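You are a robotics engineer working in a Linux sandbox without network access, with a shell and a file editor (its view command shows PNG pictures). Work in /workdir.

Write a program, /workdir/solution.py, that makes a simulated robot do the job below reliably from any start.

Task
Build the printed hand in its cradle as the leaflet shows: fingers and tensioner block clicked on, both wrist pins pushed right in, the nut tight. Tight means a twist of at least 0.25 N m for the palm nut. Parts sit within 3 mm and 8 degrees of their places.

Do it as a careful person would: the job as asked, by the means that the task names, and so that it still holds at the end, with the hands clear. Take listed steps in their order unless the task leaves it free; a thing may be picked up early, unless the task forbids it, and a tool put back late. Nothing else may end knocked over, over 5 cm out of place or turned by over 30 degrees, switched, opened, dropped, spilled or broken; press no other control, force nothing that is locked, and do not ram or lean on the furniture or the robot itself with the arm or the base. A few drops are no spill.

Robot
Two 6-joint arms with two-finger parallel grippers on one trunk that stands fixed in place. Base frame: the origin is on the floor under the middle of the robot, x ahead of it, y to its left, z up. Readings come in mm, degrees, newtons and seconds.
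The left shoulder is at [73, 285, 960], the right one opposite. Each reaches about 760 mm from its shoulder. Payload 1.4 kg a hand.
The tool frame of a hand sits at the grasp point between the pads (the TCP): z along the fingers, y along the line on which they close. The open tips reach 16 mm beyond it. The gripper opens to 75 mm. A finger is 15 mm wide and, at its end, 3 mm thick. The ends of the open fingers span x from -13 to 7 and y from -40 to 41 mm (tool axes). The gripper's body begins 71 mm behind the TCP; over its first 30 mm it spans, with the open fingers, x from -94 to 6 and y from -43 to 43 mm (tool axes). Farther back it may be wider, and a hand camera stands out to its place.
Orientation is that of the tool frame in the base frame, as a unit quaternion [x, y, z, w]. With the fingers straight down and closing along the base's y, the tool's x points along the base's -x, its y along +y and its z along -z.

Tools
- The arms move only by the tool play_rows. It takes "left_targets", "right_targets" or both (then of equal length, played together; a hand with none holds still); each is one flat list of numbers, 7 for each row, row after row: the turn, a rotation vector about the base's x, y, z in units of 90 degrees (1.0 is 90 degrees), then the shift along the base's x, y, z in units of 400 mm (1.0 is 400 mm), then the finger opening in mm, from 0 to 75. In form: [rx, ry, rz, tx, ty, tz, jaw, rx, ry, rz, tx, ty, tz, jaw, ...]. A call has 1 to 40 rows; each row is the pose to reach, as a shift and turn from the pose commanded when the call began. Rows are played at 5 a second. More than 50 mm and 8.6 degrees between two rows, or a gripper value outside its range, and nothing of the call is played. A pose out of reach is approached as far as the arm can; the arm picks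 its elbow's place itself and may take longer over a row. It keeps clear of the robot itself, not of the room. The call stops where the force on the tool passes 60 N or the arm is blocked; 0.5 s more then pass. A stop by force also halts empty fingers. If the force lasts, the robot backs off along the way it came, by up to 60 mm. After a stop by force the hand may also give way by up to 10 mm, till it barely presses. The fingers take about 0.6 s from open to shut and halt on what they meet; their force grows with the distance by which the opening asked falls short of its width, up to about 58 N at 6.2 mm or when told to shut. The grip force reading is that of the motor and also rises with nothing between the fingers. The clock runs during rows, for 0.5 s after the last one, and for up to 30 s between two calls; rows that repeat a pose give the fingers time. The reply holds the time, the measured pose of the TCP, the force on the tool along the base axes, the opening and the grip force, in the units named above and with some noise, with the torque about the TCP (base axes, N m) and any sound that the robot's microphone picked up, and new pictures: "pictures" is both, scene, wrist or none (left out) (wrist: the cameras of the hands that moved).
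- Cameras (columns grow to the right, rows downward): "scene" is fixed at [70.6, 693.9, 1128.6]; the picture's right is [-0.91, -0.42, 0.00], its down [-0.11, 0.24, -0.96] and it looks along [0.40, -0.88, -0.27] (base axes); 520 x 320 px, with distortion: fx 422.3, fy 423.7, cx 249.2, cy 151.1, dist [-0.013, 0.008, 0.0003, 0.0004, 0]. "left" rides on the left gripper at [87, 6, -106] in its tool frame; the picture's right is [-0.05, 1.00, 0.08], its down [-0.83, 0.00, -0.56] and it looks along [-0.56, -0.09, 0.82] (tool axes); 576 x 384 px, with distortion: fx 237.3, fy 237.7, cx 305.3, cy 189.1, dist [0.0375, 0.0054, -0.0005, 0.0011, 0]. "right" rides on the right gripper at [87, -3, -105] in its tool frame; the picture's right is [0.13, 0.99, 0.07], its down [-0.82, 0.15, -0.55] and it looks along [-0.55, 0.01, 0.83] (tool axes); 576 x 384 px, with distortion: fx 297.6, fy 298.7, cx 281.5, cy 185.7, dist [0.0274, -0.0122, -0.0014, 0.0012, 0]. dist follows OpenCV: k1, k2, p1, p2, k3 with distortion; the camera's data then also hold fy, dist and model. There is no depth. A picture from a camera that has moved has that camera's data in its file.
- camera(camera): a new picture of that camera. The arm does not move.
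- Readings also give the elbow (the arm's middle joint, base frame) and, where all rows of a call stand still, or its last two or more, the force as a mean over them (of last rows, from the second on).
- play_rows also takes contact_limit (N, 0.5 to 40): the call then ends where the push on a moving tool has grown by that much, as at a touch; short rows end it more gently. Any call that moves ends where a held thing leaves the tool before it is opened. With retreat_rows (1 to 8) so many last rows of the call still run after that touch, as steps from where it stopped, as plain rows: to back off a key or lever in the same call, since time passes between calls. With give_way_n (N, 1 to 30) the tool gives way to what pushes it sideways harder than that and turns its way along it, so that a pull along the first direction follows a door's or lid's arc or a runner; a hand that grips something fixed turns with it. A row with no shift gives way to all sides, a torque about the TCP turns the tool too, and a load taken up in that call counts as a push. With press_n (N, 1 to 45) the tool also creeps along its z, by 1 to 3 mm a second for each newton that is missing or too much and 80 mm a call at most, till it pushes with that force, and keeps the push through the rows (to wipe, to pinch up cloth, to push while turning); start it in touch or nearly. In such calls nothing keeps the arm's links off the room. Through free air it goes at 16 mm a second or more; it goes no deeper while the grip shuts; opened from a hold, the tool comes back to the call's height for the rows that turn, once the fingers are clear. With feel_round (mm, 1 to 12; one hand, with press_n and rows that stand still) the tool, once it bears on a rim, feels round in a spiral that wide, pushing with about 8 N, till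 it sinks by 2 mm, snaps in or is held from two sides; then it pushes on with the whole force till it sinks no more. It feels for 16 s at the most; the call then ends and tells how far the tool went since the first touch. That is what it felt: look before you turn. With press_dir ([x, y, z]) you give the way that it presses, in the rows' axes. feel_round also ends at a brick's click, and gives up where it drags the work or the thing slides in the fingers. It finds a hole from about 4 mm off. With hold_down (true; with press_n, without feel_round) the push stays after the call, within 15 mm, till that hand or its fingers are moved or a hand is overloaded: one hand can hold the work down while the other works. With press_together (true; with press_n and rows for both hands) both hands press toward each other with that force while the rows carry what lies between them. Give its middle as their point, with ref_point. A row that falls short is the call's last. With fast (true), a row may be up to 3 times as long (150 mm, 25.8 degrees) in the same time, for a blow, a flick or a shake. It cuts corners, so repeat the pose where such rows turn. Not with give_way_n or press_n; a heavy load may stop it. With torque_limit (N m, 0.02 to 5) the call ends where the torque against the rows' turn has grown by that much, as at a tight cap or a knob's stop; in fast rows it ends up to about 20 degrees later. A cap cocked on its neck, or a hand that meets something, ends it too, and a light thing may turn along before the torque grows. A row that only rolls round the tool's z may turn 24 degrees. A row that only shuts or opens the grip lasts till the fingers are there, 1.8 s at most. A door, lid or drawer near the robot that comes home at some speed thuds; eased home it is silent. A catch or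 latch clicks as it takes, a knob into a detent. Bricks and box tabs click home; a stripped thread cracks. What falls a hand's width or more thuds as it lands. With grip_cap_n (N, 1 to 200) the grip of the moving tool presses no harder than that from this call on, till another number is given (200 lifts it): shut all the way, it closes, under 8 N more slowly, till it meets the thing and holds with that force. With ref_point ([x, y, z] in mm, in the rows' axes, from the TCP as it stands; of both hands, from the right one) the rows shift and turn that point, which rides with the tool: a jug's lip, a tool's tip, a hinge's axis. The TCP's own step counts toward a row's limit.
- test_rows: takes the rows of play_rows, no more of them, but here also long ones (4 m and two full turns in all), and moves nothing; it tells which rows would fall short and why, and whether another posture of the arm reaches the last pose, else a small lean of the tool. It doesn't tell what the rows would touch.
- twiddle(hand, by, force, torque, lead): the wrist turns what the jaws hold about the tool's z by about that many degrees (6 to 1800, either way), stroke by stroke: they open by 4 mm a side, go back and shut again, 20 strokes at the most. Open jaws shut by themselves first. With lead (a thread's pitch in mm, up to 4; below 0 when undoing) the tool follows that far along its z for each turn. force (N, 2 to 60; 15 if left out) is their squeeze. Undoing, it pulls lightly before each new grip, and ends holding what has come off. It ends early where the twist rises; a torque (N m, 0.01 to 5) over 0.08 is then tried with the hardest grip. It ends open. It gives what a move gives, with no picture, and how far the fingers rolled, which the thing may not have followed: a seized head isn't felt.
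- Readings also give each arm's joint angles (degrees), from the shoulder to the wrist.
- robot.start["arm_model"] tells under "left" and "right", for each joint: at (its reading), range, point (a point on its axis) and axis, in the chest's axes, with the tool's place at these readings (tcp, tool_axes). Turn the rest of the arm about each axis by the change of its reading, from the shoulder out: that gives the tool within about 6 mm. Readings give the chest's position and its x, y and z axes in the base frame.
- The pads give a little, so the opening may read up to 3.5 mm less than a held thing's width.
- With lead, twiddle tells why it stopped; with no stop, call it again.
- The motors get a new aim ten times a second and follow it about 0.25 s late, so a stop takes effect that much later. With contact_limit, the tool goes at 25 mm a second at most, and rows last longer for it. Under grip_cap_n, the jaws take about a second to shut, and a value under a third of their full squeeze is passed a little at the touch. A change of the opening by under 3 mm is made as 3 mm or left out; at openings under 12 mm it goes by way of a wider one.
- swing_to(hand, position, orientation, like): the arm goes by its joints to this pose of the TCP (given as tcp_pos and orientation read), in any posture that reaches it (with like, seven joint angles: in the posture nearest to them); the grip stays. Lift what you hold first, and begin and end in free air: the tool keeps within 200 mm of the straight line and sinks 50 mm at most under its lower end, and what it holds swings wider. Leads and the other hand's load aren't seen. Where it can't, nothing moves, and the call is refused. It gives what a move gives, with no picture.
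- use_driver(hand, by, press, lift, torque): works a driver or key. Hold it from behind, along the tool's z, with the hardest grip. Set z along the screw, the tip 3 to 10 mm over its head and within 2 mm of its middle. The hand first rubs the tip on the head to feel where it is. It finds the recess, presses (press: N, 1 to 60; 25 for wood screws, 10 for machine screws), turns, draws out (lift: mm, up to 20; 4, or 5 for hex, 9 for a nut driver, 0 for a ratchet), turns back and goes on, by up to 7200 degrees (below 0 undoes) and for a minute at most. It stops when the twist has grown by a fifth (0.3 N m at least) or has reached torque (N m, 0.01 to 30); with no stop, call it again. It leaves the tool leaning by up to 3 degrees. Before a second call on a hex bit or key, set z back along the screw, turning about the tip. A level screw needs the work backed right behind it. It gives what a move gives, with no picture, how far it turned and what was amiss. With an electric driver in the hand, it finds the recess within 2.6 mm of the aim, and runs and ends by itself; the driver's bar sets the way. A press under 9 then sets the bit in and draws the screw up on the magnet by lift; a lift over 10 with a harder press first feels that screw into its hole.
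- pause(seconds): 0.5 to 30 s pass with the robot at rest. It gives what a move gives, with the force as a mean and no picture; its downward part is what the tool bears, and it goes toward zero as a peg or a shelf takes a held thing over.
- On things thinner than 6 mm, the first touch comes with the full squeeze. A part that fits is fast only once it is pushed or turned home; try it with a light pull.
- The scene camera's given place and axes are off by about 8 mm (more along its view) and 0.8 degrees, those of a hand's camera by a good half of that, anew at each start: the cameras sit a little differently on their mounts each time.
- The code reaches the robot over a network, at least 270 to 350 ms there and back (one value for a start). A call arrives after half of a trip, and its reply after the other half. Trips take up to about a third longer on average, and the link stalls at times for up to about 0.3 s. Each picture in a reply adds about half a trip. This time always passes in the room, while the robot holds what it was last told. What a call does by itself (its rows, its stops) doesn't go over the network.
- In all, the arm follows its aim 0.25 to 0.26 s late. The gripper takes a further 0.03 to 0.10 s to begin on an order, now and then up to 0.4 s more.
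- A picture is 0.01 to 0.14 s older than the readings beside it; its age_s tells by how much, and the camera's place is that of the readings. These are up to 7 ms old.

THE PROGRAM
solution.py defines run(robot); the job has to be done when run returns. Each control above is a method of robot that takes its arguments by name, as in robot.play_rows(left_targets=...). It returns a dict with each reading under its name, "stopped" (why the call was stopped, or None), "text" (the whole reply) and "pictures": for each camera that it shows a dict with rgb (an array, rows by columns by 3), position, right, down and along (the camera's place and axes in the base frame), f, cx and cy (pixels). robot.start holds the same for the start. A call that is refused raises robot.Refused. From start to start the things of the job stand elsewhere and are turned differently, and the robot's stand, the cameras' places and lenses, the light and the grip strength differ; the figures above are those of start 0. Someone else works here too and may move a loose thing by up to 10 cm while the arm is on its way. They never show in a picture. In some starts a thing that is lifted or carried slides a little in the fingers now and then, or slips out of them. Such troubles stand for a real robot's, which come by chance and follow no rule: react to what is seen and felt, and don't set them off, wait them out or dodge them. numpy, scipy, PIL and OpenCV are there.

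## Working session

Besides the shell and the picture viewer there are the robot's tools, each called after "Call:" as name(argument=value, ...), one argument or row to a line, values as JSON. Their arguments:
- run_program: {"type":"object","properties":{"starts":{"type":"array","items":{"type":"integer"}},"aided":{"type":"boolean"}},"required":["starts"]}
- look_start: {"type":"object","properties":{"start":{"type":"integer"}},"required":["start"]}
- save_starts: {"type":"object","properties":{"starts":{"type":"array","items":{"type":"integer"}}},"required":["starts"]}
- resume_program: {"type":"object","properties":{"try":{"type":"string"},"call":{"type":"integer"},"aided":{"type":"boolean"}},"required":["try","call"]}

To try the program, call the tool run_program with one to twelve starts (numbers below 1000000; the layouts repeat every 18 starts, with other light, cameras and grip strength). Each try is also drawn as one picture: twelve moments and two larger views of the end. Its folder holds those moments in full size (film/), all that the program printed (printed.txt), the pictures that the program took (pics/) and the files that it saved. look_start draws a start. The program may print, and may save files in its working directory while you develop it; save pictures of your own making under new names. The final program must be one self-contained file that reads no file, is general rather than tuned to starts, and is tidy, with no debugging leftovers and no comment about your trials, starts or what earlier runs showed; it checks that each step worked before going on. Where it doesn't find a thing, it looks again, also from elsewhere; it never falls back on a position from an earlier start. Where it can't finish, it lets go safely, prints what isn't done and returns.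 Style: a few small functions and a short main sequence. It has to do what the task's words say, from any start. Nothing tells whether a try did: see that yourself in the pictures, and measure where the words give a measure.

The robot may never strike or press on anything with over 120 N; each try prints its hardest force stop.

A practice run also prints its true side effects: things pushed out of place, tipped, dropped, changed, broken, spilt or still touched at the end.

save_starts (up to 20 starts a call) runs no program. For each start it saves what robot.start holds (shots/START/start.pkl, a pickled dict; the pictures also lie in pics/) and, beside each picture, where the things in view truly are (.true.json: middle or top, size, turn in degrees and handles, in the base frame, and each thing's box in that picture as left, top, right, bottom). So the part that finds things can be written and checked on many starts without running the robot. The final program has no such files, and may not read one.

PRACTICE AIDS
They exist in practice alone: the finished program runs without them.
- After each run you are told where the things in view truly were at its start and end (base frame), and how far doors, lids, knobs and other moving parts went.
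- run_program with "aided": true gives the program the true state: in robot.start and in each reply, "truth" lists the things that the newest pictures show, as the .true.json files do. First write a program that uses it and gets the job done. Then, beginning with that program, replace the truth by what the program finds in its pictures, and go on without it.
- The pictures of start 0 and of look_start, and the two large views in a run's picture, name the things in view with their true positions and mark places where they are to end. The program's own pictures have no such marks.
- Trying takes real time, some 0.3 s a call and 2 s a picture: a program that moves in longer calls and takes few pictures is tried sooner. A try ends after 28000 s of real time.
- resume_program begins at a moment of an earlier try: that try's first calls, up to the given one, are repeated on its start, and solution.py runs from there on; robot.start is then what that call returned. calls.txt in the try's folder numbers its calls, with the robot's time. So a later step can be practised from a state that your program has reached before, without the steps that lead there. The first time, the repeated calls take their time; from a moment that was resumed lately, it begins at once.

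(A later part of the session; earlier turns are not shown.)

```bash
cd /workdir && cat src/70_task.py
```

```text
# ---------------------------------------------------------------- the job

# Where the fingers go for pictures of the table: bearing, distance and height from an arm's foot, roll and lean.
FIRST_LOOK = [(bearing, 390, -25, -90, 0) for bearing in (70, 45, 20, -5, -30)] + [
    (-45, 360, 0, 0, 15), (-20, 280, 0, 0, 0), (10, 380, 0, 0, 20), (60, 300, 0, 0, 2)]
SECOND_LOOK = [(60, 440, -60, 0, 15), (40, 560, -60, 0, 30), (10, 500, -60, -45, 15), (-10, 500, -60, 0, 30),
               (-30, 380, -60, -45, 15), (0, 260, -60, -45, 0), (30, 380, -60, 90, 0), (60, 500, -60, 90, 15)]
NUDGES = [(0, 0, 0), (0, 0, 0), (0.3, 0.8, 0.6), (0.3, -0.8, -0.6), (1.2, 0, -0.8), (-1, 0, 0.8)]
LOADS = [(15, -1), (25, -1), (35, -1)] + [(force, tilt) for force in (45, 58) for tilt in (-1, 0.5, 2, 3.5, 5)]
RIGHT_IN = 1.6  # how far a wrist pin may stand out
SNUG, TIGHT = 0.33, 0.45  # N m as read, with the joints' friction; the nut has to withstand the one thrice or the other once


class Builder:
    def __init__(self, robot):
        self.cradle = Thing('cradle', 'grey', cradle_solids(), 2.5)
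        self.parts = kit(self.cradle)
        self.held, self.grasp = None, None
        self.world = World([self.cradle, *self.parts])
        self.arms = [Arm(robot, side, self.world.estimate) for side in ('left', 'right')]
        for self.arm in self.arms:
            self.arm.find_camera(robot.start['pictures'][self.arm.side])

    def use(self, arm):
        """Hands the work to an arm; the other one makes way."""
        if arm is not self.arm:
            self.arm.park()
            self.arm = arm
            arm.steady()

    # Looking

    def survey(self, arm, stations):
        """Pictures of an arm's side of the table."""
        self.use(arm)
        views, sign, arm.jaw = [], np.sign(arm.foot.base[1, 3]), 75
        for bearing, distance, height, roll, lean in stations:
            T = at(yaw=sign * bearing) @ pose((0, 180 - lean, 0), (distance, 0, height)) @ at(yaw=-sign * roll)
            arm.travel(arm.real(inverse(T)))
            views.append(arm.photograph())
        return views

    def nearest_arms(self, spot):
        return sorted(self.arms, key=lambda arm: norm(arm.foot.base[:3, 3] - spot))

    def circle_round(self, part, spot, reach):
        """Looks at a spot from three sides. Tells whether a part lies within reach of it."""
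        arm = self.nearest_arms(spot)[0]
        x, y, _ = (spot - arm.foot.base[:3, 3]) * np.sign(arm.foot.base[:3, 3])
        bearing, distance = np.degrees(np.arctan2(y, x)), np.clip(np.hypot(x, y), 240, 520)
        views = self.survey(arm, [(bearing, distance, -60, roll, (distance - 220) / 10) for roll in (-70, 0, 70)])
        if not self.world.find(part, views, at(*spot), (reach, reach)):
            part.blanks.append(spot)
        return bool(part.frame)

    def take_stock(self):
        """Finds the cradle, the leaflet behind it, and the parts."""
        world = self.world
        views = [view for arm in self.arms for view in self.survey(arm, FIRST_LOOK)]
        world.calibrate(views, [part for part in self.parts if part.colour in FINGERS or part.name == 'cuff'])
        if not world.find_fixture(self.cradle, views, at(440, -50, world.level), (150, 450, 36)):
            raise Trouble('the cradle was not found')
        leaflet = Thing('leaflet', 'white', [(prism([(0, 0), (155, 277), (155, 0)], -218, 218, 1) / world.scale, 'own')], 6)
        world.find_fixture(leaflet, views, at(z=world.level - self.cradle.pose()[2, 3]) @ self.cradle.pose() @ at(230),
                           (64, 120, 12), False)
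        world.things.append(leaflet)
        for part in self.parts:
            part.frame = None
        plain_last = sorted(self.parts, key=lambda part: (part.least_score, 'orange' in part.name, 'tip' not in part.name))
        for part in [part for part in plain_last if not self.pick_out(part, views)]:
            if not self.look_closer(part, views):
                part.tint, part.blanks = ANY_WARM if part.colour in WARM else part.tint, []
                self.search(part, world.middle(self.cradle), [SECOND_LOOK])
        for kind in ('link', 'tip'):
            self.sort_by_hue(kind)

    def sort_by_hue(self, kind):
        """Red, orange and yellow vary so much that only the order of their hues tells which part is which."""
        parts = [part for colour in WARM for part in self.parts if part.name == f'{colour} {kind}' and part.frame]
        finds = sorted(((np.median(part.hues), part.frame) for part in parts), key=lambda find: find[0])
        for part, (hue, frame) in zip(parts, finds):
            part.tint, part.frame = (hue, 16), frame

    def work_area(self):
        return self.cradle.pose() @ at(85), (315, 660)

    def pick_out(self, part, views):
        """Tells whether pictures from afar show a part beyond doubt. Many things look like a black one."""
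        return self.world.find(part, views, *self.work_area()) > 0.39 * (part.colour == 'black')

    def look_closer(self, part, views):
        """Goes to a doubtful find, then to patches of a part's colour that no known thing accounts for. Tells whether it is there."""
        world = self.world
        spots = [spot for spot in world.spots(views, part, *self.work_area())[:20] if world.distances(spot[None]) > 10][:2]
        return any(self.circle_round(part, spot, 80) for spot in ([world.middle(part)] if part.frame else []) + spots)

    def search(self, part, spot, rounds):
        """Looks for a part all over the table, beginning on the side of the given spot."""
        surveys = (self.survey(arm, stations) for arm in self.nearest_arms(spot) for stations in rounds)
        return any(self.pick_out(part, views) or self.look_closer(part, views) for views in surveys)

    def locate(self, part, spot):
        """Looks for a part round a spot, first in the latest picture, and failing that everywhere."""
        reach, part.blanks = 130 + part.shape.radius, []
        if not (self.world.find(part, [self.arm.view], at(*spot), (reach, reach)) or self.circle_round(part, spot, reach)
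                or self.search(part, spot, [SECOND_LOOK, FIRST_LOOK])):
            raise Trouble('it was not found')

    def look(self, skip=None):
        """Takes a picture and learns from the things in it that lie where they were, first from the large ones."""
        world, view = self.world, self.arm.photograph()
        things = [thing for thing in [self.cradle, *self.parts] if thing.frame and thing is not skip]
        for large, least in ((True, 0.1), (False, 0.4)):
            for thing in things:
                sighting = thing.large == large and world.track(view, thing, 4 + 8 * view.stretch, least, FIRM)
                if sighting and sighting.edges > 0.3:
                    world.accept(sighting)
            world.estimate.solve()
        return view

    def doubt_hand(self):
        """The parts that don't click have some play, so a touch may have moved them."""
        for part in self.parts:
            if part.mounted and not part.clicks:
                self.world.put(part, self.seat(part), part.base, IN_PLACE)

    def view_hand(self, T):
        self.arm.travel(T)
        self.doubt_hand()
        return self.look()

    def overview(self):
        arm, T = plan_overview(self.arms, self.parts[0])
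        self.use(arm)
        arm.jaw = 75
        return self.view_hand(T)

    def confirm(self, part):
        """Looks at a loose part from nearby. Tells whether it lies as was thought, for all that the trunk lets be seen."""
        world, view = self.world, self.look(part)
        skin = moved(part.pose(), part.shape.skin[:20] * world.scale)
        sighting = world.track(view, part, 7 + 5 * view.stretch, 0.2, FIRM)
        if not sighting or sighting.edges < 0.38 or sighting.colours < 0.06:
            return TRUNK.hides(view.camera()[:3, 3], skin).mean() > 0.3
        highest = max(map(world.floor, skin))
        world.put(part, part.pose(), world.table, ON_CRADLE if part.touched and highest > world.level else ON_TABLE)
        world.accept(sighting)
        world.estimate.solve()
        return True

    def inspect_hold(self, part, anew=False):
        """Sees how the part sits in the fingers, and returns the tool's pose in the part's frame."""
        world, view = self.world, self.look(part)
        if self.arm.opening < self.grasp.width / 2:
            raise Trouble('it is not in the hand')
        sightings = filter(None, (world.track(view, part, doubt, 0.1, FIRM) for doubt in (0, 6)))
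        sighting = max(sightings, key=lambda sighting: sighting.score, default=None)
        if sighting and sighting.edges > 0.3:
            slipped = not near(sighting.pose, world.seen_from(view, part.pose()), 6, 6)
            if slipped or anew:
                world.put(part, part.pose(), Hand(self.arm), SLIPPED if slipped else GRIPPED, PAD)
            world.accept(sighting)
            world.estimate.solve()
        return inv(part.frame.local())

    def seat(self, part):
        """Where a part belongs, turned the way that is nearest to how it is now."""
        return min((part.base.pose() @ self.world.rescaled(place) for place in part.places),
                   key=lambda T: norm((T - part.pose())[:3, :3]))

    # Carrying

    def approach(self, part, grasp, sure):
        """Brings the open jaws round a part. Unless sure of its place, gives up if it is not seen there."""
        self.use(grasp.arm)
        arm, arm.jaw, T = grasp.arm, 75, tool_pose(grasp, part.pose())
        arm.travel(at(z=10) @ T @ at(*moved(inv(T), self.world.middle(part))[:2] - (8, 0), -55 - 0.4 * part.shape.radius))
        if not (self.confirm(part) or sure):
            return False
        arm.grip(grasp.opening)
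        for _ in range(3):
            arm.settle(at(z=19) @ tool_pose(grasp, part.pose()), 4)
            before = inv(arm.tool()) @ part.pose()
            if not (self.confirm(part) or sure):
                return False
            if near(before, inv(arm.tool()) @ part.pose(), 4, 10):
                break
        T, part.touched = tool_pose(grasp, part.pose()), True
        self.world.put(part, part.pose(), self.world.table, ON_TABLE)
        arm.settle(at(z=17) @ T, (2, 2, 5))
        arm.settle(T, 1.3)
        if (arm.tool() - T)[2, 3] > 4.5:
            raise Trouble('a finger came down on something')
        return True

    def seize(self, part, grasp):
        arm = self.arm
        held = inv(arm.tool()) @ part.pose() @ grasp.hold
        held = pose(twist(held)[:3] * Y, moved(held, PAD) * (1, 0, 1)) @ at(*-PAD) @ inv(grasp.hold)
        arm.grip(0)
        if abs(arm.opening + 1.5 - grasp.width) > 4:
            raise Trouble('the grip missed')
        self.held, self.grasp, arm.heard = part, grasp, ''
        self.world.put(part, Hand(arm).pose() @ held, Hand(arm), GRIPPED, PAD)

    def lift(self, part):
        arm = self.arm
        seated = part is self.parts[0] or near(arm.tool() @ part.frame.local(), self.seat(part), 14, 180)
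        shift = part.base.pose()[:3, :3] @ part.entry if seated else plan_lift(self.world, arm, part)
        if any(shift):
            arm.glide(at(*shift) @ arm.tool())
        arm.rise(50)
        self.inspect_hold(part)

    def set_down(self, part, T):
        arm = self.arm
        arm.travel(at(z=50) @ T @ inv(part.frame.local()))
        hold = self.inspect_hold(part, True)
        arm.glide(at(z=5) @ T @ hold)
        arm.press(T @ hold)
        self.world.put(part, self.world.lying(part, T, part.rests), self.world.table, ON_TABLE)
        self.let_go(self.grasp.width + 12)

    def drag(self, part, T):
        arm, start, shift = self.arm, at(z=-3) @ self.arm.tool(), (T - part.pose())[:3, 3]
        for share in np.linspace(0, 1, int(norm(shift) / 15) + 2):
            arm.press(at(*share * shift) @ start, 4)
        arm.press(arm.tool())
        self.world.put(part, at(*(arm.tool() - start)[:2, 3]) @ part.pose(), self.world.table, ON_TABLE)
        arm.rise(50)

    def let_go(self, opening, height=50):
        self.grasp = None
        self.arm.grip(opening)
        self.arm.rise(height)

    def fetch(self, part):
        """Gets a part into a hand that can mount it, setting it down on the way where another grasp is needed."""
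        world = self.world
        if not part.frame:
            self.locate(part, world.middle(self.cradle))
        sure = part.frame.parent is part.base
        for _ in range(8):
            (grasp, relay), spot = plan(world, self.arms, part, self.cradle), world.middle(part)
            if not self.approach(part, grasp, sure):
                self.locate(part, spot)
                sure = norm(world.middle(part) - spot) < 5
                continue
            sure = False
            if not grasp.width:
                self.drag(part, relay)
                continue
            self.seize(part, grasp)
            self.lift(part)
            if relay is None:
                return
            self.set_down(part, relay)
        raise Trouble('it could not be taken')

    def recover(self, part):
        """After a mishap: lifts the hand clear, lays down what it still holds, and looks for the part afresh."""
        arm, world = self.arm, self.world
        if not self.grasp:
            arm.grip(arm.opening + 8)
        arm.rise(np.clip(world.level + 110 - arm.tool()[2, 3], 5, 60))
        if self.grasp and arm.opening > 2:
            self.grasp = self.grasp._replace(width=arm.opening)
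            self.set_down(part, plan_rest(world, arm, part, self.cradle))
        self.grasp = None
        arm.grip(75)
        if part.frame and part.frame.parent is not part.base:
            if not (self.confirm(part) and near(part.pose(), self.seat(part), 15, 25)):
                self.locate(part, world.middle(part))
            elif near(part.pose(), self.seat(part), 3.5, 8):
                self.count_in(part)

    def dislodged(self):
        """Yields the palm's pose if the latest picture shows it off the cradle's pegs."""
        world, view, palm = self.world, self.arm.view, self.parts[0]
        sighting = palm.mounted and world.track(view, palm, 20, 0.25, turns=around(16, 4))
        if sighting and sighting.edges > 0.4:
            T = view.camera() @ world.rescaled(sighting.pose)
            if not near(T, self.seat(palm), 5.5 + 5 * view.stretch, 6):
                yield T

    def check_cradle(self, part):
        if len(part.mishaps) < 3 and list(self.dislodged()):
            raise Trouble('the hand is not in its cradle')

    def reseat(self):
        """Puts the hand back if it has been knocked off the cradle's pegs."""
        palm = self.parts[0]
        self.overview()
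        for T in self.dislodged():
            self.world.put(palm, T, self.world.table, ON_CRADLE)
            palm.mounted = False
            self.add(palm)

    # Joining

    def lower(self, part, nudge):
        """Lines a held part up with its place and brings it there. Returns how far off it comes to rest."""
        arm, way, start = self.arm, part.base.pose()[:3, :3] @ unit(part.entry), norm(part.entry) * self.world.scale + 3
        hold = at(*nudge) @ self.inspect_hold(part, True)
        arm.settle(at(*way * (start + 6)) @ self.seat(part) @ hold, 2)
        self.doubt_hand()
        hold = at(*nudge) @ self.inspect_hold(part)
        self.check_cradle(part)
        arm.settle(at(*way * start) @ self.seat(part) @ hold, 0.7 + 1.3 * abs(way))
        steer = (self.true_place(part) - self.seat(part))[:3, 3] if 'pin' in part.name else 0 * way  # to the palm's hole
        arm.creep(at(*steer) @ self.seat(part) @ hold, way * start - steer)
        self.doubt_hand()
        self.inspect_hold(part)
        return (part.pose() - self.seat(part))[:3, 3]

    def insert(self, part):
        entry, play = part.base.pose()[:3, :3] @ part.entry, 1.5 if part.name == 'nut' else 2.7
        for nudge in NUDGES:
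            off, way = self.lower(part, nudge), unit(entry)
            if 'snap' in self.arm.heard or off @ way < (4.5 if part.clicks else 3.5) and norm(np.cross(off, way)) < play:
                return
            self.arm.press(at(*entry + way * (5 - off @ way)) @ self.arm.tool())
        raise Trouble('it did not go in')

    def mount(self, part):
        arm, world = self.arm, self.world
        poses = [part.base.pose() @ world.rescaled(at(*part.entry * 1.5) @ place) @ inv(part.frame.local()) for place in part.places]
        arm.travel(at(z=43) @ min(poses, key=lambda T: arm.strain(T) + abs(arm.joints(T)[5]) / 100))
        self.insert(part)
        arm.snap_in([(force, 0) for force in range(12, part.clicks + 1, 10)], world.middle(part))
        self.count_in(part)
        self.let_go(self.grasp.width + 6)
        arm.grip(75)
        self.doubt_hand()
        self.look()

    def count_in(self, part):
        part.mounted = True
        self.world.put(part, self.seat(part), part.base, IN_PLACE)

    # Fastening

    def bridge(self, part, loads, span=77):
        """Presses a part on with the fingertips. Returns how many of the loads it took to make it snap, if it did."""
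        before = self.seat(part)
        arm, T, opening, point, axis = plan_bridge(self.world, self.arms, part, before, self.parts[0], span)
        self.use(arm)
        arm.heard = ''
        arm.grip(opening)
        self.view_hand(at(z=35) @ T)
        self.check_cradle(part)
        change = self.seat(part) @ inv(before)
        arm.settle(at(z=8) @ change @ T, (1, 1, 3))
        arm.creep(change @ T, 7 * Z)
        count = arm.snap_in(loads, moved(change, point), axis)
        arm.rise(40)
        return max(count, 1) * ('snap' in arm.heard)

    def mend(self, part):
        """Work on a part may pry another one off, which is heard but doesn't show.

        So the clicked parts are pressed again, the nearest first, about as hard as each needed and then harder.
        """
        middle, tries = self.world.middle, collections.Counter([part])
        clicked = [other for other in self.parts if other.loads]
        for _ in range(30):
            if sum(arm.catches for arm in self.arms) >= len(clicked):
                return
            other = min(clicked, key=lambda other: (tries[other], norm(middle(other) - middle(part))))
            self.bridge(other, LOADS[:other.loads + 1 + 3 * tries[other]])
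            if 'pop' in self.arm.heard:
                part, tries = other, collections.Counter()
            tries[other] += 1
        raise Trouble('a part that popped off did not click on again')

    def true_place(self, part):
        """Where a part of the cuff belongs when the cuff is in the middle of its play."""
        return self.seat(part.base) @ self.world.rescaled(part.places[0])

    def gauge(self, view, pin):
        """How far a wrist pin is seen to stand out; endlessly if it has fallen off."""
        world, outs, trials = self.world, np.arange(-2.5, 11, 0.25), []
        poses = self.true_place(pin) @ [pose(-np.interp(out, (2, 5), (5.5, 12)) * Y, -0.5 * Z) @ at(-out) for out in outs]
        for roll in range(0, 60, 15):
            seen = world.seen_from(view, poses @ pose(roll * X))
            trials.append(view.agreement(pin.shape, seen, world.open_edges(view, pin, seen[14])[0], 0.3))
        scores = np.max(trials, axis=0)
        world.put(pin, poses[scores.argmax()], pin.base, FIRM)
        pin.score = scores.max()
        out = outs[scores.argmax()] if scores.max() > 0.19 else np.inf
        pin.done = out < RIGHT_IN
        return out

    def tap(self, part, face, climb):
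        """Pushes a face of a part to its place with an opening finger, which moves more finely than the arm.

        The finger climbs as it goes, so that it doesn't wedge the part.
        """
        face = self.world.rescaled(face)
        _, arm, stance, *_ = plan_tap(self.world, self.arms, part, self.true_place(part), face @ pose(-climb * Y))
        self.use(arm)
        arm.jaw = 14
        self.view_hand(at(z=45) @ self.true_place(part) @ stance)
        arm.settle(at(z=17) @ self.true_place(part) @ stance, (3, 3, 5))
        arm.settle(self.true_place(part) @ stance, 2)
        self.look(part)
        for short in (10.8, 7.2, 3.6, 0):
            T = inv(self.true_place(part) @ face) @ arm.tool() @ at(*FINGERTIP * Z)
            arm.grip(2 * abs(T[0, 3] / T[0, 1]) - 7 - short)
        self.let_go(14)

    def push_in(self, pin, out, taps):
        """Taps a wrist pin in. One that proves to have fallen off or jammed is put in afresh."""
        if taps % 4 < (1 if out == np.inf else 3):
            return self.tap(pin, at(-12, 0, 1.5), 30)
        pin.mounted = False
        if out == np.inf:
            self.locate(pin, self.world.middle(pin))
        self.add(pin)

    def drive_home(self, pins):
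        """Whatever shifts the cuff works the wrist pins out, so they are put back till all are seen to be right in."""
        last, taps = None, 0
        for _ in range(24):
            view = self.overview()
            outs = {pin: self.gauge(view, pin) for pin in pins}
            wanting = [pin for pin in pins if not pin.done and len(pin.mishaps) < 4]
            if not wanting:
                return
            pin = min(wanting, key=lambda pin: (outs[pin] == np.inf, -outs[pin]))
            last, taps = pin, taps + 1 if pin is last else 0
            try:
                self.push_in(pin, outs[pin], taps)
            except Trouble as trouble:
                self.note(pin, trouble)
                self.let_go(self.arm.opening + 8)

    def centre_cuff(self, block):
        """A cuff that is off along the hand skews the wrist pins. Tells whether it had to be pushed back."""
        off = (inv(self.seat(block.base)) @ block.base.pose())[0, 3]
        if abs(off) > 0.7:
            self.tap(block, at(yaw=180 * (off > 0)) @ at(-19.7, 0, 13), 14)
        return abs(off) > 0.7

    def wind(self, centre, width):
        """One stroke on the nut, in short steps once it resists. Returns the most torque that it withstood, if it is there."""
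        arm, arm.jaw, poses = self.arm, width + 12, plan_stroke(self.arm, centre)
        arm.follow([arm.joints(at(z=16) @ poses[0])])
        arm.settle(at(z=13) @ poses[0], (1.5, 1.5, 4))
        arm.settle(poses[0], 1.2)
        arm.grip(0)
        torques, count, there = [0], 2, arm.opening > width / 2
        while len(poses) and arm.opening > width - 5 and np.mean(torques[-2:]) < TIGHT:
            batch, poses = np.split(poses, [count])
            if arm.turn(batch, max(torques[-1] - 0.06, 0)) or not near(arm.tool(), batch[-1], 7, 20):
                break
            torques.append(arm.torque[2])
            count = 7 if torques[-1] < 0.14 else 2
        arm.press(arm.tool())
        self.let_go(width + 12, 16)
        return np.convolve(torques, (0.5, 0.5)).max() if there else None

    def screw(self, nut):
        """Runs the nut down its stud till it is tight. One that hasn't taken the thread has to be put on afresh."""
        world, torques, top = self.world, [], nut.places
        while norm((nut.pose() - self.seat(nut))[:2, 3]) < 2 and (len(torques) < 14 or nut.places[0][2, 3] < 36.5):
            torques.append(self.wind(self.seat(nut) @ at(z=7), 24.8 * world.scale))
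            if torques[-1] is None:
                break
            self.doubt_hand()
            world.put(nut, self.seat(nut), nut.base, ON_STUD)
            self.look()
            nut.places = [at(2.2, 0, np.clip((inv(nut.base.pose()) @ nut.pose())[2, 3] / world.scale, 30, 38))]
            if torques[-1] >= TIGHT or sum(torque > SNUG for torque in torques) > 2:
                return
            if len(torques) > 35:
                raise Trouble('it did not get tight')
        nut.places, nut.mounted = top, False
        raise Trouble('it missed the thread')

    def fasten(self, part):
        """Makes a part fast where the leaflet asks for that, and sees to it that the earlier ones still are."""
        if part.name == 'nut':
            self.screw(part)
        if part.clicks and not part.loads:
            spans = (77, 58, 0) if part.colour == 'red' else (77, 58)  # only beside the others can't a finger tip the hand
            pressed = (self.bridge(part, LOADS, span) for span in spans)
            part.loads = 3 if 'snap' in self.arm.heard else next(filter(None, pressed), 0)
            part.mounted = part.loads > 0
        self.mend(part)
        if not part.mounted:
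            raise Trouble('it did not click')

    def note(self, part, trouble):
        print(f'{part.name}: {trouble}')
        part.mishaps.append(self.arm.tool())

    def add(self, part):
        """Takes a part from wherever it lies and joins it to the hand, starting afresh after a mishap."""
        for attempt in range(5):
            try:
                if attempt:
                    self.recover(part)
                if attempt and self.parts[0].mounted:
                    self.reseat()
                if not part.mounted:
                    self.fetch(part)
                    self.mount(part)
                self.fasten(part)
                part.done = True
                return
            except Trouble as trouble:
                self.note(part, trouble)
        raise Trouble(f'the {part.name} could not be put on')

    def withdraw(self):
        """Lays down what is still held and takes both hands away from the work."""
        with contextlib.suppress(Trouble):
            if self.grasp:
                self.recover(self.held)
        for arm in self.arms:
            with contextlib.suppress(Trouble):
                arm.park()


def run(robot):
    builder = Builder(robot)
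    *hand, first_pin, second_pin, block = builder.parts
    pins = [first_pin, second_pin]
    try:
        builder.take_stock()
        for part in hand + [first_pin]:
            builder.add(part)
        builder.drive_home([first_pin])
        for part in second_pin, block:
            builder.add(part)
            builder.drive_home(pins)
        for _ in range(3):
            if builder.centre_cuff(block):
                builder.mend(block)
                builder.drive_home(pins)
    except Trouble as trouble:
        print(f'Stopped: {trouble}.')
    builder.withdraw()
    undone = [part.name for part in builder.parts if not part.done]
    print('Not done: ' + ', '.join(undone) if undone else 'The hand is built.')
```

```bash
cd /workdir && cat src/40_arm.py; cat /tmp/t_opt.py; cat dev/build.sh
```

```text
# ---------------------------------------------------------------- arms

SET_OFF, UPPER_ARM, FOREARM, WRIST, TOOL = 20.0, 264.0, 252.2, 74.0, np.array([44, 0, 166.3])
LIMITS = np.array([[-140, -85, 13, -86.5, -85, -116], [140, 115, 158, 86.5, 85, 116]])
STIFFNESS = np.array([80, 80, 80, 10, 10, 10]) * np.pi / 180  # N m a degree
FRICTION = np.array([0.26, 0.29, 0.41, 0.33, 0.33, 0.24])  # how far a moving joint without load trails its aim
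TAKE_UP = np.array([0.19, 0.08, 0.16, 0.5, 0.14, 0.12])  # the turn over which its friction changes sides
PAD, FINGERTIP = np.array([[-2, 0, 8], [5.7, 0, 14.2]])
OUT_OF_REACH = 'a pose was out of reach'


def forward(q):
    """The tool's pose, seen from the arm's foot, at joint angles q."""
    lean = np.cumsum(q[1:4])
    wrist = np.array([UPPER_ARM, FOREARM, WRIST]) @ np.exp(1j * np.radians(lean))
    return (at(yaw=q[0]) @ pose((0, lean[2], 0), (SET_OFF + wrist.imag, 0, wrist.real))
            @ pose((q[4], 0, 0)) @ at(yaw=q[5]) @ at(*TOOL))


def inverse(T):
    """Joint angles for one or many tool poses. Out of reach, the elbow is past its limit."""
    x, y, z = np.moveaxis(T[..., :3, 3] - T[..., :3, :3] @ TOOL, -1, 0)
    bearing = np.arctan2(y, x)
    axes = (T[..., 0, :3] + 1j * T[..., 1, :3]) * np.exp(-1j * bearing)[..., None]
    lean = np.arctan2(axes[..., 2].real, T[..., 2, 2])
    reach = z + 1j * (np.hypot(x, y) - SET_OFF) - WRIST * np.exp(1j * lean)
    elbow = np.arccos(np.clip((abs(reach) ** 2 - UPPER_ARM ** 2 - FOREARM ** 2) / (2 * UPPER_ARM * FOREARM), -1, 0.975))
    shoulder = np.angle(reach / (UPPER_ARM + FOREARM * np.exp(1j * elbow)))
    return np.degrees(np.stack([bearing, shoulder, elbow, (lean - shoulder - elbow + np.pi) % (2 * np.pi) - np.pi,
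                                -np.arcsin(axes[..., 2].imag), np.arctan2(axes[..., 0].imag, axes[..., 1].imag)], -1))


def lead(q, force, point, torque=0):
    """How far past q the joints have to aim for a force at a point and a torque about z, all in the tool's frame."""
    steps = np.array([twist(inv(forward(q) @ at(*point)) @ forward(q + step) @ at(*point)) for step in np.degrees(np.eye(6) / 1000)])
    return (steps[:, 3:] @ force + 1000 * np.radians(steps[:, 2]) * torque) / STIFFNESS


def strain(q):
    """A cost that grows as the joints near their limits, and is endless beyond them."""
    room = np.minimum(q - LIMITS[0], LIMITS[1] - q) / (1, 1, 2.5, 1, 1, 1)
    return np.where(room.min(-1) < 2, np.inf, 12 * (ramp(room, 14, 2) ** 2).sum(-1))


def sag(q):
    """How far the joints give under the arm's own weight."""
    upper, fore, hand = np.moveaxis(np.sin(np.radians(np.cumsum(q[..., 1:4], axis=-1))), -1, 0)
    return np.multiply.outer(0.3 * upper + 0.17 * fore, np.eye(6)[1]) + np.multiply.outer(0.45 * hand, np.eye(6)[3])


def camera_pose(data):
    T = at(*data['position'])
    T[:3, :3] = Rotation.from_matrix(np.transpose([data['right'], data['down'], data['along']])).as_matrix()
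    return T


class Trouble(Exception):
    """A step did not work."""


class Arm:
    """One arm. Its poses are true ones: the readings, corrected by what the camera has seen."""

    def __init__(self, robot, side, estimate):
        self.robot, self.side, self.estimate = robot, side, estimate
        self.heard, self.catches = '', 0  # a catch snaps as it takes, and pops as it lets go
        self.foot = Frame(estimate, None, at(60, 300 if side == 'left' else -300, 960), (0.3, 0.5, 0.1, 12, 12, 4))
        self.offsets = estimate.unknowns(0.8, 0.8, 0.8, 3, 3, 3)
        self.q, self.drag, self.bias = np.zeros((3, 6))
        self.note(robot.start)
        self.aim, self.jaw, self.view, self.astray = self.q, 75, None, False
        bracket = inv(self.foot.base @ forward(self.q)) @ camera_pose(robot.start['pictures'][side])
        self.bracket = Frame(estimate, None, bracket, (0.4, 0.4, 0.4, 8, 8, 15))
        home = np.array([0, 20, 75, 85, 0, 0])
        estimate.learn(self.unknowns(), lambda: np.r_[(self.real(home) - self.foot.base @ forward(home))[:3, 3] / 3, 0, 0, 0])

    def note(self, reply):
        T = at(*reply[self.side + '_tcp_pos'])
        T[:3, :3] = Rotation.from_quat(reply[self.side + '_orientation']).as_matrix()
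        q = inverse(inv(self.foot.base) @ T)
        self.q, self.drag, self.opening = q, self.drags([q])[0], reply[self.side + '_opening']
        self.force, self.torque = np.array([reply[self.side + '_ft_force'], reply[self.side + '_wrist_torque']])
        self.posture = list(map(float, reply[self.side + '_joint angles']))
        heard = reply.get('heard', '')
        self.heard, self.catches = self.heard + heard, self.catches + heard.count('snap') - heard.count('pop')
        return reply

    def drags(self, path):
        """How far friction holds each joint back along a path from here."""
        drags = [self.drag]
        for q, turn in zip(path, np.diff([self.q, *path], axis=0)):
            load = sag(q) * np.eye(6)[1]
            full = np.sign(turn) * (FRICTION + 1.55 * load) - 0.5 * load
            drags.append(full + (drags[-1] - full) * np.exp(-abs(turn) / TAKE_UP))
        return np.array(drags[1:])

    def unknowns(self):
        return np.r_[self.foot.own, self.offsets]

    def real(self, q):
        return self.foot.pose() @ forward(q + self.estimate.x[self.offsets] + sag(q))

    def find_camera(self, data):
        """Learns from the fingers in a picture how the camera sits on its bracket."""
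        picture, jaws = Picture(data), Shape(jaw_solids(self.side, self.opening))
        seen = inv(self.bracket.base)
        poses = shifted(seen, around(12, 1), around(12, 1), around(26, 2))
        index = jaws.edges(self.bracket.base[:3, 3], 400)
        seen = poses[picture.agreement(jaws, poses, index, 2).argmax()]
        for _ in range(2):
            seen, _ = picture.fit(jaws, seen, jaws.edges(inv(seen)[:3, 3]), (0.4, 0.4, 0.4, 5, 5, 5))
        self.estimate.learn(self.bracket.own, lambda: twist(self.bracket.pose() @ seen) / 0.2)
        self.estimate.solve()

    def photograph(self):
        self.view = View(self, self.robot.camera(camera=self.side)['pictures'][self.side], self.opening)
        return self.view

    def correction(self):
        return self.view.tool.local() if self.view else np.eye(4)

    def tool(self):
        return self.real(self.q) @ self.correction()

    def joints(self, T):
        q = inverse(inv(self.foot.pose()) @ T @ inv(self.correction()))
        return q - sag(q) - self.estimate.x[self.offsets]

    def strain(self, T):
        """The cost of a pose, which has to be within reach both as it is read and as it truly is."""
        q = self.joints(T)
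        q[..., 2] = np.minimum(q[..., 2], inverse(inv(self.foot.base) @ T)[..., 2])
        return strain(q)

    def play(self, aims, **options):
        """Sends the arm through the given joint angles. Returns why it did not get to the last, if so."""
        start, poses = forward(self.aim), []
        for a, b in itertools.pairwise([self.aim, *aims]):
            step = twist(inv(forward(a)) @ forward(b))
            poses += map(forward, np.linspace(a, b, int(max(norm(step[:3]) / 8.3, norm(step[3:]) / 45)) + 2)[1:])
        rows = [[*twist(T @ inv(start))[:3] / 90, *(T - start)[:3, 3] / 400, self.jaw] for T in poses]
        reply = self.note(self.robot.play_rows(**{self.side + '_targets': np.ravel(rows).tolist()}, **options))
        mishap = reply['stopped'] or any(key.startswith(self.side + ' hand') for key in reply) and OUT_OF_REACH
        self.aim = aims[-1]
        if mishap:
            self.steady()
        return mishap

    def steady(self):
        """Makes the pose that the arm has got to the commanded one, which a call that falls short leaves open."""
        T, self.aim, self.astray = self.foot.base @ forward(self.q), self.q, True
        with contextlib.suppress(self.robot.Refused):
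            self.note(self.robot.swing_to(hand=self.side, position=T[:3, 3].tolist(), like=self.posture,
                                          orientation=Rotation.from_matrix(T[:3, :3]).as_quat().tolist()))
            self.astray = False

    def follow(self, waypoints, pace=32):
        """Moves through free air by way of the given joint angles. Tells whether all were within reach."""
        path = []
        for a, b in itertools.pairwise([self.q, *np.clip(waypoints, *LIMITS)]):
            steps = [twist(inv(A) @ B) for A, B in itertools.pairwise(map(forward, np.linspace(a, b, 6)))]
            count = 5 * max(max(norm(step[:3]) / 7, norm(step[3:]) / pace) for step in steps)
            path += list(np.linspace(a, b, int(count) + 2)[1:])
        for batch in np.array_split(path + self.drags(path) + self.bias, len(path) // 20 + 1):
            mishap = self.play(batch)
            if mishap is OUT_OF_REACH:
                return False
            if mishap:
                raise Trouble(mishap)
        self.bias = 0.65 * self.bias + 0.23 * np.clip(self.aim - self.q - self.drag, -2, 2) * (len(path) < 6)
        return True

    def glide(self, T):
        start = self.tool()
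        step = twist(inv(start) @ T)
        shares = np.linspace(0, 1, int(norm(step[3:]) / 12) + 2)[1:]
        return self.follow([self.joints(start @ untwist(step * share)) for share in shares])

    def rise(self, height):
        self.glide(at(z=height) @ self.tool())
        if self.astray:
            self.steady()

    def settle(self, T, within):
        """Moves to a pose till the tool is within the given distance, or distances along x, y and z."""
        for leeway in (1, 1, 1, 1, 1, 1, 1.3, 1.6, 2, 3):
            if norm((self.tool() - T)[:3, 3] / within) < leeway and near(self.tool(), T, 7, leeway) or not self.glide(T):
                break
        self.astray |= leeway > 1
        if not near(self.tool(), T, 7, 3):
            raise Trouble('the hand was held up')

    def pushing(self, q, force, point):
        """The lead for a force, which is made to lean outwards where the aim would otherwise turn too far from the hand."""
        q, outward = q + self.estimate.x[self.offsets], at(yaw=q[0])[:3, 0] * norm(force)
        for slant in np.linspace(0, 0.36, 13):
            ahead = lead(q, (force + slant * outward) @ forward(q)[:3, :3], point)
            turn = norm(twist(inv(forward(q)) @ forward(q + ahead))[:3])
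            if turn < 26:
                return ahead
        return ahead * min(1, 29 / turn)

    def press(self, T, force=0, point=PAD, rows=4, way=Z):
        """Moves to a pose where the tool may touch something, and pushes against a way at a point of the tool."""
        q = self.joints(T)
        aim = q + self.drags([q])[0] + self.bias + self.pushing(q, -force * way, point)
        rows = max(rows, min(int(abs(aim - self.aim).max() / 1.5), 16))
        return self.play(np.linspace(self.aim, aim, rows + 1)[1:])

    def creep(self, T, offset):
        """Moves in a straight line from an offset towards a pose, till it is there or bears lightly on something."""
        way = unit(offset)
        for share in np.linspace(1, 0, int(norm(offset) / 4) + 2)[1:]:
            goal = at(*share * offset) @ T
            self.press(goal, rows=1)
            error = (self.tool() - goal)[:3, 3]
            if error @ way > 4:
                break
            self.bias -= 0.3 * (self.joints(at(*error * (1 - way * Z)) @ goal) - self.joints(goal))
        self.press(goal, 4 if error @ way > 4 else 4 * way[2], way=way)

    def snap_in(self, loads, point, axis=0 * Z):
        """Presses down on a point till something snaps, each load a force and a tilt about an axis. Returns how many it took."""
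        T, count, mishap = self.tool(), 0, None
        while count < len(loads) and 'snap' not in self.heard and not mishap:
            (force, tilt), count = loads[count], count + 1
            mishap = self.press(pose(tilt * axis, point) @ at(*-point) @ T, force, moved(inv(T), point))
        self.press(T)
        return count

    def turn(self, poses, torque):
        """Moves through the given poses with a light push along the fingers and a torque about them."""
        path = self.joints(poses)
        return self.play(path + self.drags(path) + self.bias + [lead(q, 5 * Z, (0, 0, 0), torque) for q in path])

    def aloft(self, T):
        """A pose over T from which the arm can swing round, clear of the table's things and of the trunk."""
        spot = (T - self.foot.base)[:2, 3]
        spot = self.foot.base[:2, 3] + unit(spot) * np.clip(norm(spot), 280, 430)
        return at(*spot - T[:2, 3], max(0, 900 - T[2, 3])) @ T

    def travel(self, T):
        start = self.tool()
        waypoints = [T] if near(start, T, 70, 25) else [self.aloft(start), self.aloft(T), T]
        self.follow(self.joints(np.array(waypoints)))

    def park(self):
        rest = self.real(np.array([70 if self.side == 'left' else -70, 16, 80, 82, 0, 0]))
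        if not near(self.tool(), rest, 30, 10):
            self.travel(rest)

    def grip(self, jaw, force=200):
        self.jaw = min(jaw, 75)
        self.play([self.aim] * 3, grip_cap_n=force)


exec(open('dev/stock.py').read())
import io; OUT=sys.stdout; sys.stdout=io.StringIO()
def most(arm,T):
    q=arm.joints(T)
    for f in range(58,10,-3):
        a=arm.pushing(q,-f*Z,FINGERTIP)
        if norm(twist(inv(forward(q))@forward(q+a))[:3])<28.3: break
    return f
b_,w=load(int(sys.argv[1])); palm=b_.parts[0]
for p in b_.parts: w.put(p,p.base.pose()@w.rescaled(p.places[0]),p.base,IN_PLACE)
for part in b_.parts:
  if part.name in sys.argv[2:]:
    spot = part.pose() @ w.rescaled(at(part.shape.middle[0], 0, 18))
    print(part.name,spot[:3,3],w.scale,[(norm((spot-a.foot.pose())[:2,3]).round(),_f(w.estimate.x[a.offsets])) for a in b_.arms],file=OUT)
    anchors = moved(inv(spot) @ palm.pose(), np.multiply(ON_PALM + ON_LINKS * (part.base is not palm), w.scale))
    stances = [(abs(b[1]) / 5 - 550 / b[0], 0 * b, b, unit(b)) for b in anchors if b[0] < -20 and norm(b) < 77]
    O=[(cost,effort(arm,T,50),arm,T,b,lean) for (cost,a,b,back),arm,way,lean in itertools.product(stances,b_.arms,(1,-1),range(-45,46,6)) for T in [straddling(*moved(spot,(a,b)[::way]),lean)]]
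    O=[(*o,most(o[2],o[3])) for o in O if o[1]<1e9]
    for key in (lambda o:o[0]+o[1], lambda o:o[0]+o[1]-2*o[6]):
      for c,e,arm,T,b,lean,m in sorted(O,key=key)[:5]: print('  ',arm.side,'c%.0f e%.0f st%.0f'%(c,e,arm.strain(T)),_f(b,0),'lean',lean,_f(arm.joints(T),0),'most',m,file=OUT)
      print(file=OUT)
#!/bin/bash
cd /workdir; cat src/[0-9]*.py > solution.py
for f in "$@"; do if [ $f = dev ]; then cat dev/harness.py >> solution.py; else cat $f >> solution.py; fi; done
python3 -m py_compile solution.py
```

```bash
cd /workdir && dev/build.sh dev; python3 /tmp/t_opt.py 30 "red tip" "orange tip" "yellow tip" "green tip" "red link" 2>&1 | head -80; cat dev/stock.py; cat dev/br.py
```

```text
red link [544.6 -65.2 780.6] 0.9433535874717982 [(np.float64(594.0), '[0.1 0.3 0.4 3.8 -0.2 -1.0]'), (np.float64(559.0), '[0.4 -0.0 -0.1 -4.6 -0.2 4.1]')]
   left c10 e16 st1 [-69 8 3] lean 39 [-35 58 49 40 29 39] most 46
   left c10 e18 st0 [-69 8 3] lean 45 [-33 55 58 29 33 37] most 37
   left c10 e19 st6 [-69 8 3] lean 33 [-36 63 37 51 25 40] most 58
   left c13 e17 st0 [-46 -4 3] lean 39 [-35 58 50 34 23 27] most 43
   left c14 e17 st3 [-68 -29 8] lean 33 [-39 61 42 40 13 8] most 49

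   left c10 e19 st6 [-69 8 3] lean 33 [-36 63 37 51 25 40] most 58
   right c20 e13 st0 [-54 -51 3] lean 33 [29 57 50 61 29 51] most 58
   right c19 e15 st0 [-53 -41 3] lean 39 [31 58 50 62 36 58] most 58
   right c19 e16 st0 [-53 -41 3] lean 33 [29 60 44 68 30 58] most 58
   right c20 e14 st0 [-54 -51 3] lean 27 [27 60 42 69 24 51] most 58

green tip [ 577.1 -149.9  780.4] 0.9433535874717982 [(np.float64(673.0), '[0.1 0.3 0.4 3.8 -0.2 -1.0]'), (np.float64(560.0), '[0.4 -0.0 -0.1 -4.6 -0.2 4.1]')]
   right c9 e13 st0 [-71 4 3] lean 33 [12 61 43 70 -31 -69] most 58
   right c10 e12 st0 [-73 13 3] lean 33 [12 57 49 62 -29 -60] most 58
   right c9 e14 st0 [-71 4 3] lean 39 [10 59 48 65 -37 -69] most 58
   right c10 e12 st1 [-73 13 3] lean 27 [14 61 41 70 -24 -60] most 58
   right c9 e14 st0 [-64 -0 0] lean 39 [9 60 47 66 -37 -74] most 58

   right c9 e13 st0 [-71 4 3] lean 33 [12 61 43 70 -31 -69] most 58
   right c10 e12 st0 [-73 13 3] lean 33 [12 57 49 62 -29 -60] most 58
   right c9 e14 st0 [-71 4 3] lean 39 [10 59 48 65 -37 -69] most 58
   right c10 e12 st1 [-73 13 3] lean 27 [14 61 41 70 -24 -60] most 58
   right c9 e14 st0 [-64 -0 0] lean 39 [9 60 47 66 -37 -74] most 58

yellow tip [ 592.9 -117.6  780.5] 0.9433535874717982 [(np.float64(664.0), '[0.1 0.3 0.4 3.8 -0.2 -1.0]'), (np.float64(584.0), '[0.4 -0.0 -0.1 -4.6 -0.2 4.1]')]
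   right c17 e14 st0 [-48 26 0] lean 33 [16 61 43 56 -23 -45] most 58
   right c17 e15 st0 [-48 26 0] lean 39 [15 57 53 46 -28 -45] most 49
   right c20 e14 st0 [-38 28 0] lean 33 [17 60 45 52 -20 -38] most 58
   right c20 e14 st0 [-55 52 0] lean 33 [19 57 52 46 -16 -29] most 55
   right c17 e18 st0 [-48 26 0] lean 45 [13 54 62 36 -33 -43] most 37

   right c17 e14 st0 [-48 26 0] lean 33 [16 61 43 56 -23 -45] most 58
   right c20 e14 st0 [-38 28 0] lean 33 [17 60 45 52 -20 -38] most 58
   right c20 e14 st1 [-55 52 0] lean 27 [20 63 38 59 -13 -29] most 58
   right c23 e15 st2 [-45 54 0] lean 27 [20 64 37 59 -9 -22] most 58
   right c17 e23 st5 [-48 26 0] lean 27 [18 67 29 68 -19 -46] most 58

orange tip [595.4 -84.9 780.5] 0.9433535874717982 [(np.float64(646.0), '[0.1 0.3 0.4 3.8 -0.2 -1.0]'), (np.float64(598.0), '[0.4 -0.0 -0.1 -4.6 -0.2 4.1]')]
   right c15 e16 st1 [-56 26 0] lean 39 [17 63 41 56 -32 -53] most 49
   right c15 e17 st0 [-56 26 0] lean 45 [15 60 50 47 -37 -52] most 40
   right c18 e15 st0 [-45 28 0] lean 39 [18 62 45 51 -29 -46] most 46
   right c18 e18 st0 [-45 28 0] lean 45 [16 58 54 41 -34 -45] most 37
   left c15 e23 st2 [-55 -26 0] lean 45 [-37 64 43 25 14 15] most 28

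   right c18 e21 st3 [-45 28 0] lean 33 [19 67 32 62 -24 -47] most 58
   right c15 e25 st4 [-56 26 0] lean 33 [19 68 30 67 -26 -54] most 58
   right c21 e20 st1 [-54 -55 0] lean 39 [26 63 40 61 34 52] most 55
   right c15 e16 st1 [-56 26 0] lean 39 [17 63 41 56 -32 -53] most 49
   right c18 e15 st0 [-45 28 0] lean 39 [18 62 45 51 -29 -46] most 46

red tip [580.5 -55.  780.6] 0.9433535874717982 [(np.float64(616.0), '[0.1 0.3 0.4 3.8 -0.2 -1.0]'), (np.float64(596.0), '[0.4 -0.0 -0.1 -4.6 -0.2 4.1]')]
   left c8 e19 st0 [-73 -0 0] lean 45 [-32 58 53 27 29 33] most 34
   left c8 e19 st3 [-73 -0 0] lean 39 [-33 62 43 39 25 35] most 43
   left c12 e18 st1 [-72 -23 0] lean 39 [-36 60 48 30 13 17] most 37
   left c12 e20 st1 [-46 -0 0] lean 45 [-31 61 48 30 30 34] most 34
   left c12 e20 st0 [-72 -23 0] lean 45 [-36 56 59 17 15 16] most 31

   right c24 e19 st1 [-42 -54 0] lean 33 [26 64 38 60 24 39] most 58
   right c21 e25 st3 [-52 -52 0] lean 33 [27 66 34 66 27 48] most 58
   right c21 e17 st0 [-52 -52 0] lean 39 [29 61 44 56 32 48] most 52
   left c8 e19 st3 [-73 -0 0] lean 39 [-33 62 43 39 25 35] most 43
   right c24 e16 st0 [-42 -54 0] lean 39 [28 59 49 49 29 39] most 49

# offline: rebuild a Builder from data/stock{S}.p (no pictures)
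import sys,pickle,json
exec(compile(open('solution.py').read(),'solution.py','exec'))
def load(s):
    global LOG
    L=pickle.load(open(f'runs/007_start{s}/log.pkl','rb'))
    class LOG: start=L[0]; n=0; truth=None
    b=Builder(LOG); w=b.world; D=pickle.load(open(f'data/stock{s}.p','rb'))
    w.estimate.x[:]=D['x'][:len(w.estimate.x)]
    w.things.append(Thing('leaflet','white',[(prism([(0,0),(155,277),(155,0)],-218,218,1)/w.scale,'own')],6))
    for t,T in zip(w.things,D['poses']):
        if T is not None: w.put(t,T,w.table,ON_TABLE)
    return b,w
def why(b,p,only=True):
  w=b.world
  for T in (b.cradle.pose()@w.rescaled(p.places[0]),p.pose()):
    for g in grasps(w,b.arms,p,T):
      if g.mounts or not only:
        P=tool_pose(g,T)
        if g.arm.strain(P)<1e9: print(g.arm.side,round(g.cost,1),g.arm.joints(P).round(),g.arm.strain(P).round(1),round(clearance(w,g.arm,P,g.width+4,p,T),1),round(clearance(w,g.arm,P,g.width+12,p,T),1),twist(g.hold)[3:],g.hold[:3,0].round(2))
    print()
def built(b,n):
    w=b.world
    for p in b.parts[:n]: w.put(p,b.cradle.pose()@w.rescaled(p.places[0]),b.cradle.frame,IN_PLACE)
def blockers(b,p,n=6,gap=8,slacks=None):
    w=b.world; T=p.pose(); out=[]
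    slacks=slacks or [(r,0,y) for r in (-24,-12,0,12,24) for y in (-20,0,20)]
    for g in grasps(w,b.arms,p,T,slacks):
        P=tool_pose(g,T); st=g.arm.strain(P)
        if st<1e9: out.append((clearance(w,g.arm,P,g.width+gap,p,T),st,g,P))
    out.sort(key=lambda o:-o[0]); things=w.things
    for c,st,g,P in out[:n]:
        w.things=[]; who=[('table/trunk',round(clearance(w,g.arm,P,g.width+gap,p,T),1))]
        for t in things:
            w.things=[t]; r=clearance(w,g.arm,P,g.width+gap,p,T)
            if r<min(1,who[0][1]-.06): who.append((t.name,round(r,1)))
        w.things=things
        print('  ',g.arm.side,'w%.0f'%g.width,g.slack,'z',P[:3,2].round(2),'x',P[:3,0].round(2),'st %.0f'%st,g.arm.joints(P).round(),[(a,float(x)) for a,x in who])
# one line per bridge: python3 dev/br.py RUN [a b]   -> Fz/lateral force/y/z of each press
import sys,re,numpy as np
a,b=(map(int,sys.argv[2:4]) if len(sys.argv)>3 else (0,9999)); cur=None
for l in open(f'/workdir/runs/{sys.argv[1]}/log.txt'):
    m=re.match(r'\s*#(\d+) (\w+)(.*)',l)
    if not m or not a<=int(m[1])<=b: continue
    if m[2]=='BRIDGE': cur=[m[1]+m[3][:2]+m[3][m[3].index('['):]]; seen=''
    elif m[2]=='press' and cur:
        F,_,d=[np.array(x.split(),float) for x in re.findall(r'\[(.*?)\]',l)]; s=l.split(']')[-1].strip()
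        cur.append('%.0f/%.0f,%.0f'%(F[2],np.hypot(*F[:2]),d[5])+s[len(seen):][:1]); seen=s
    elif m[2]=='BRIDGED' and cur: w=m[3].split(); print(w[0][0]+w[1][0],*cur); cur=None
```

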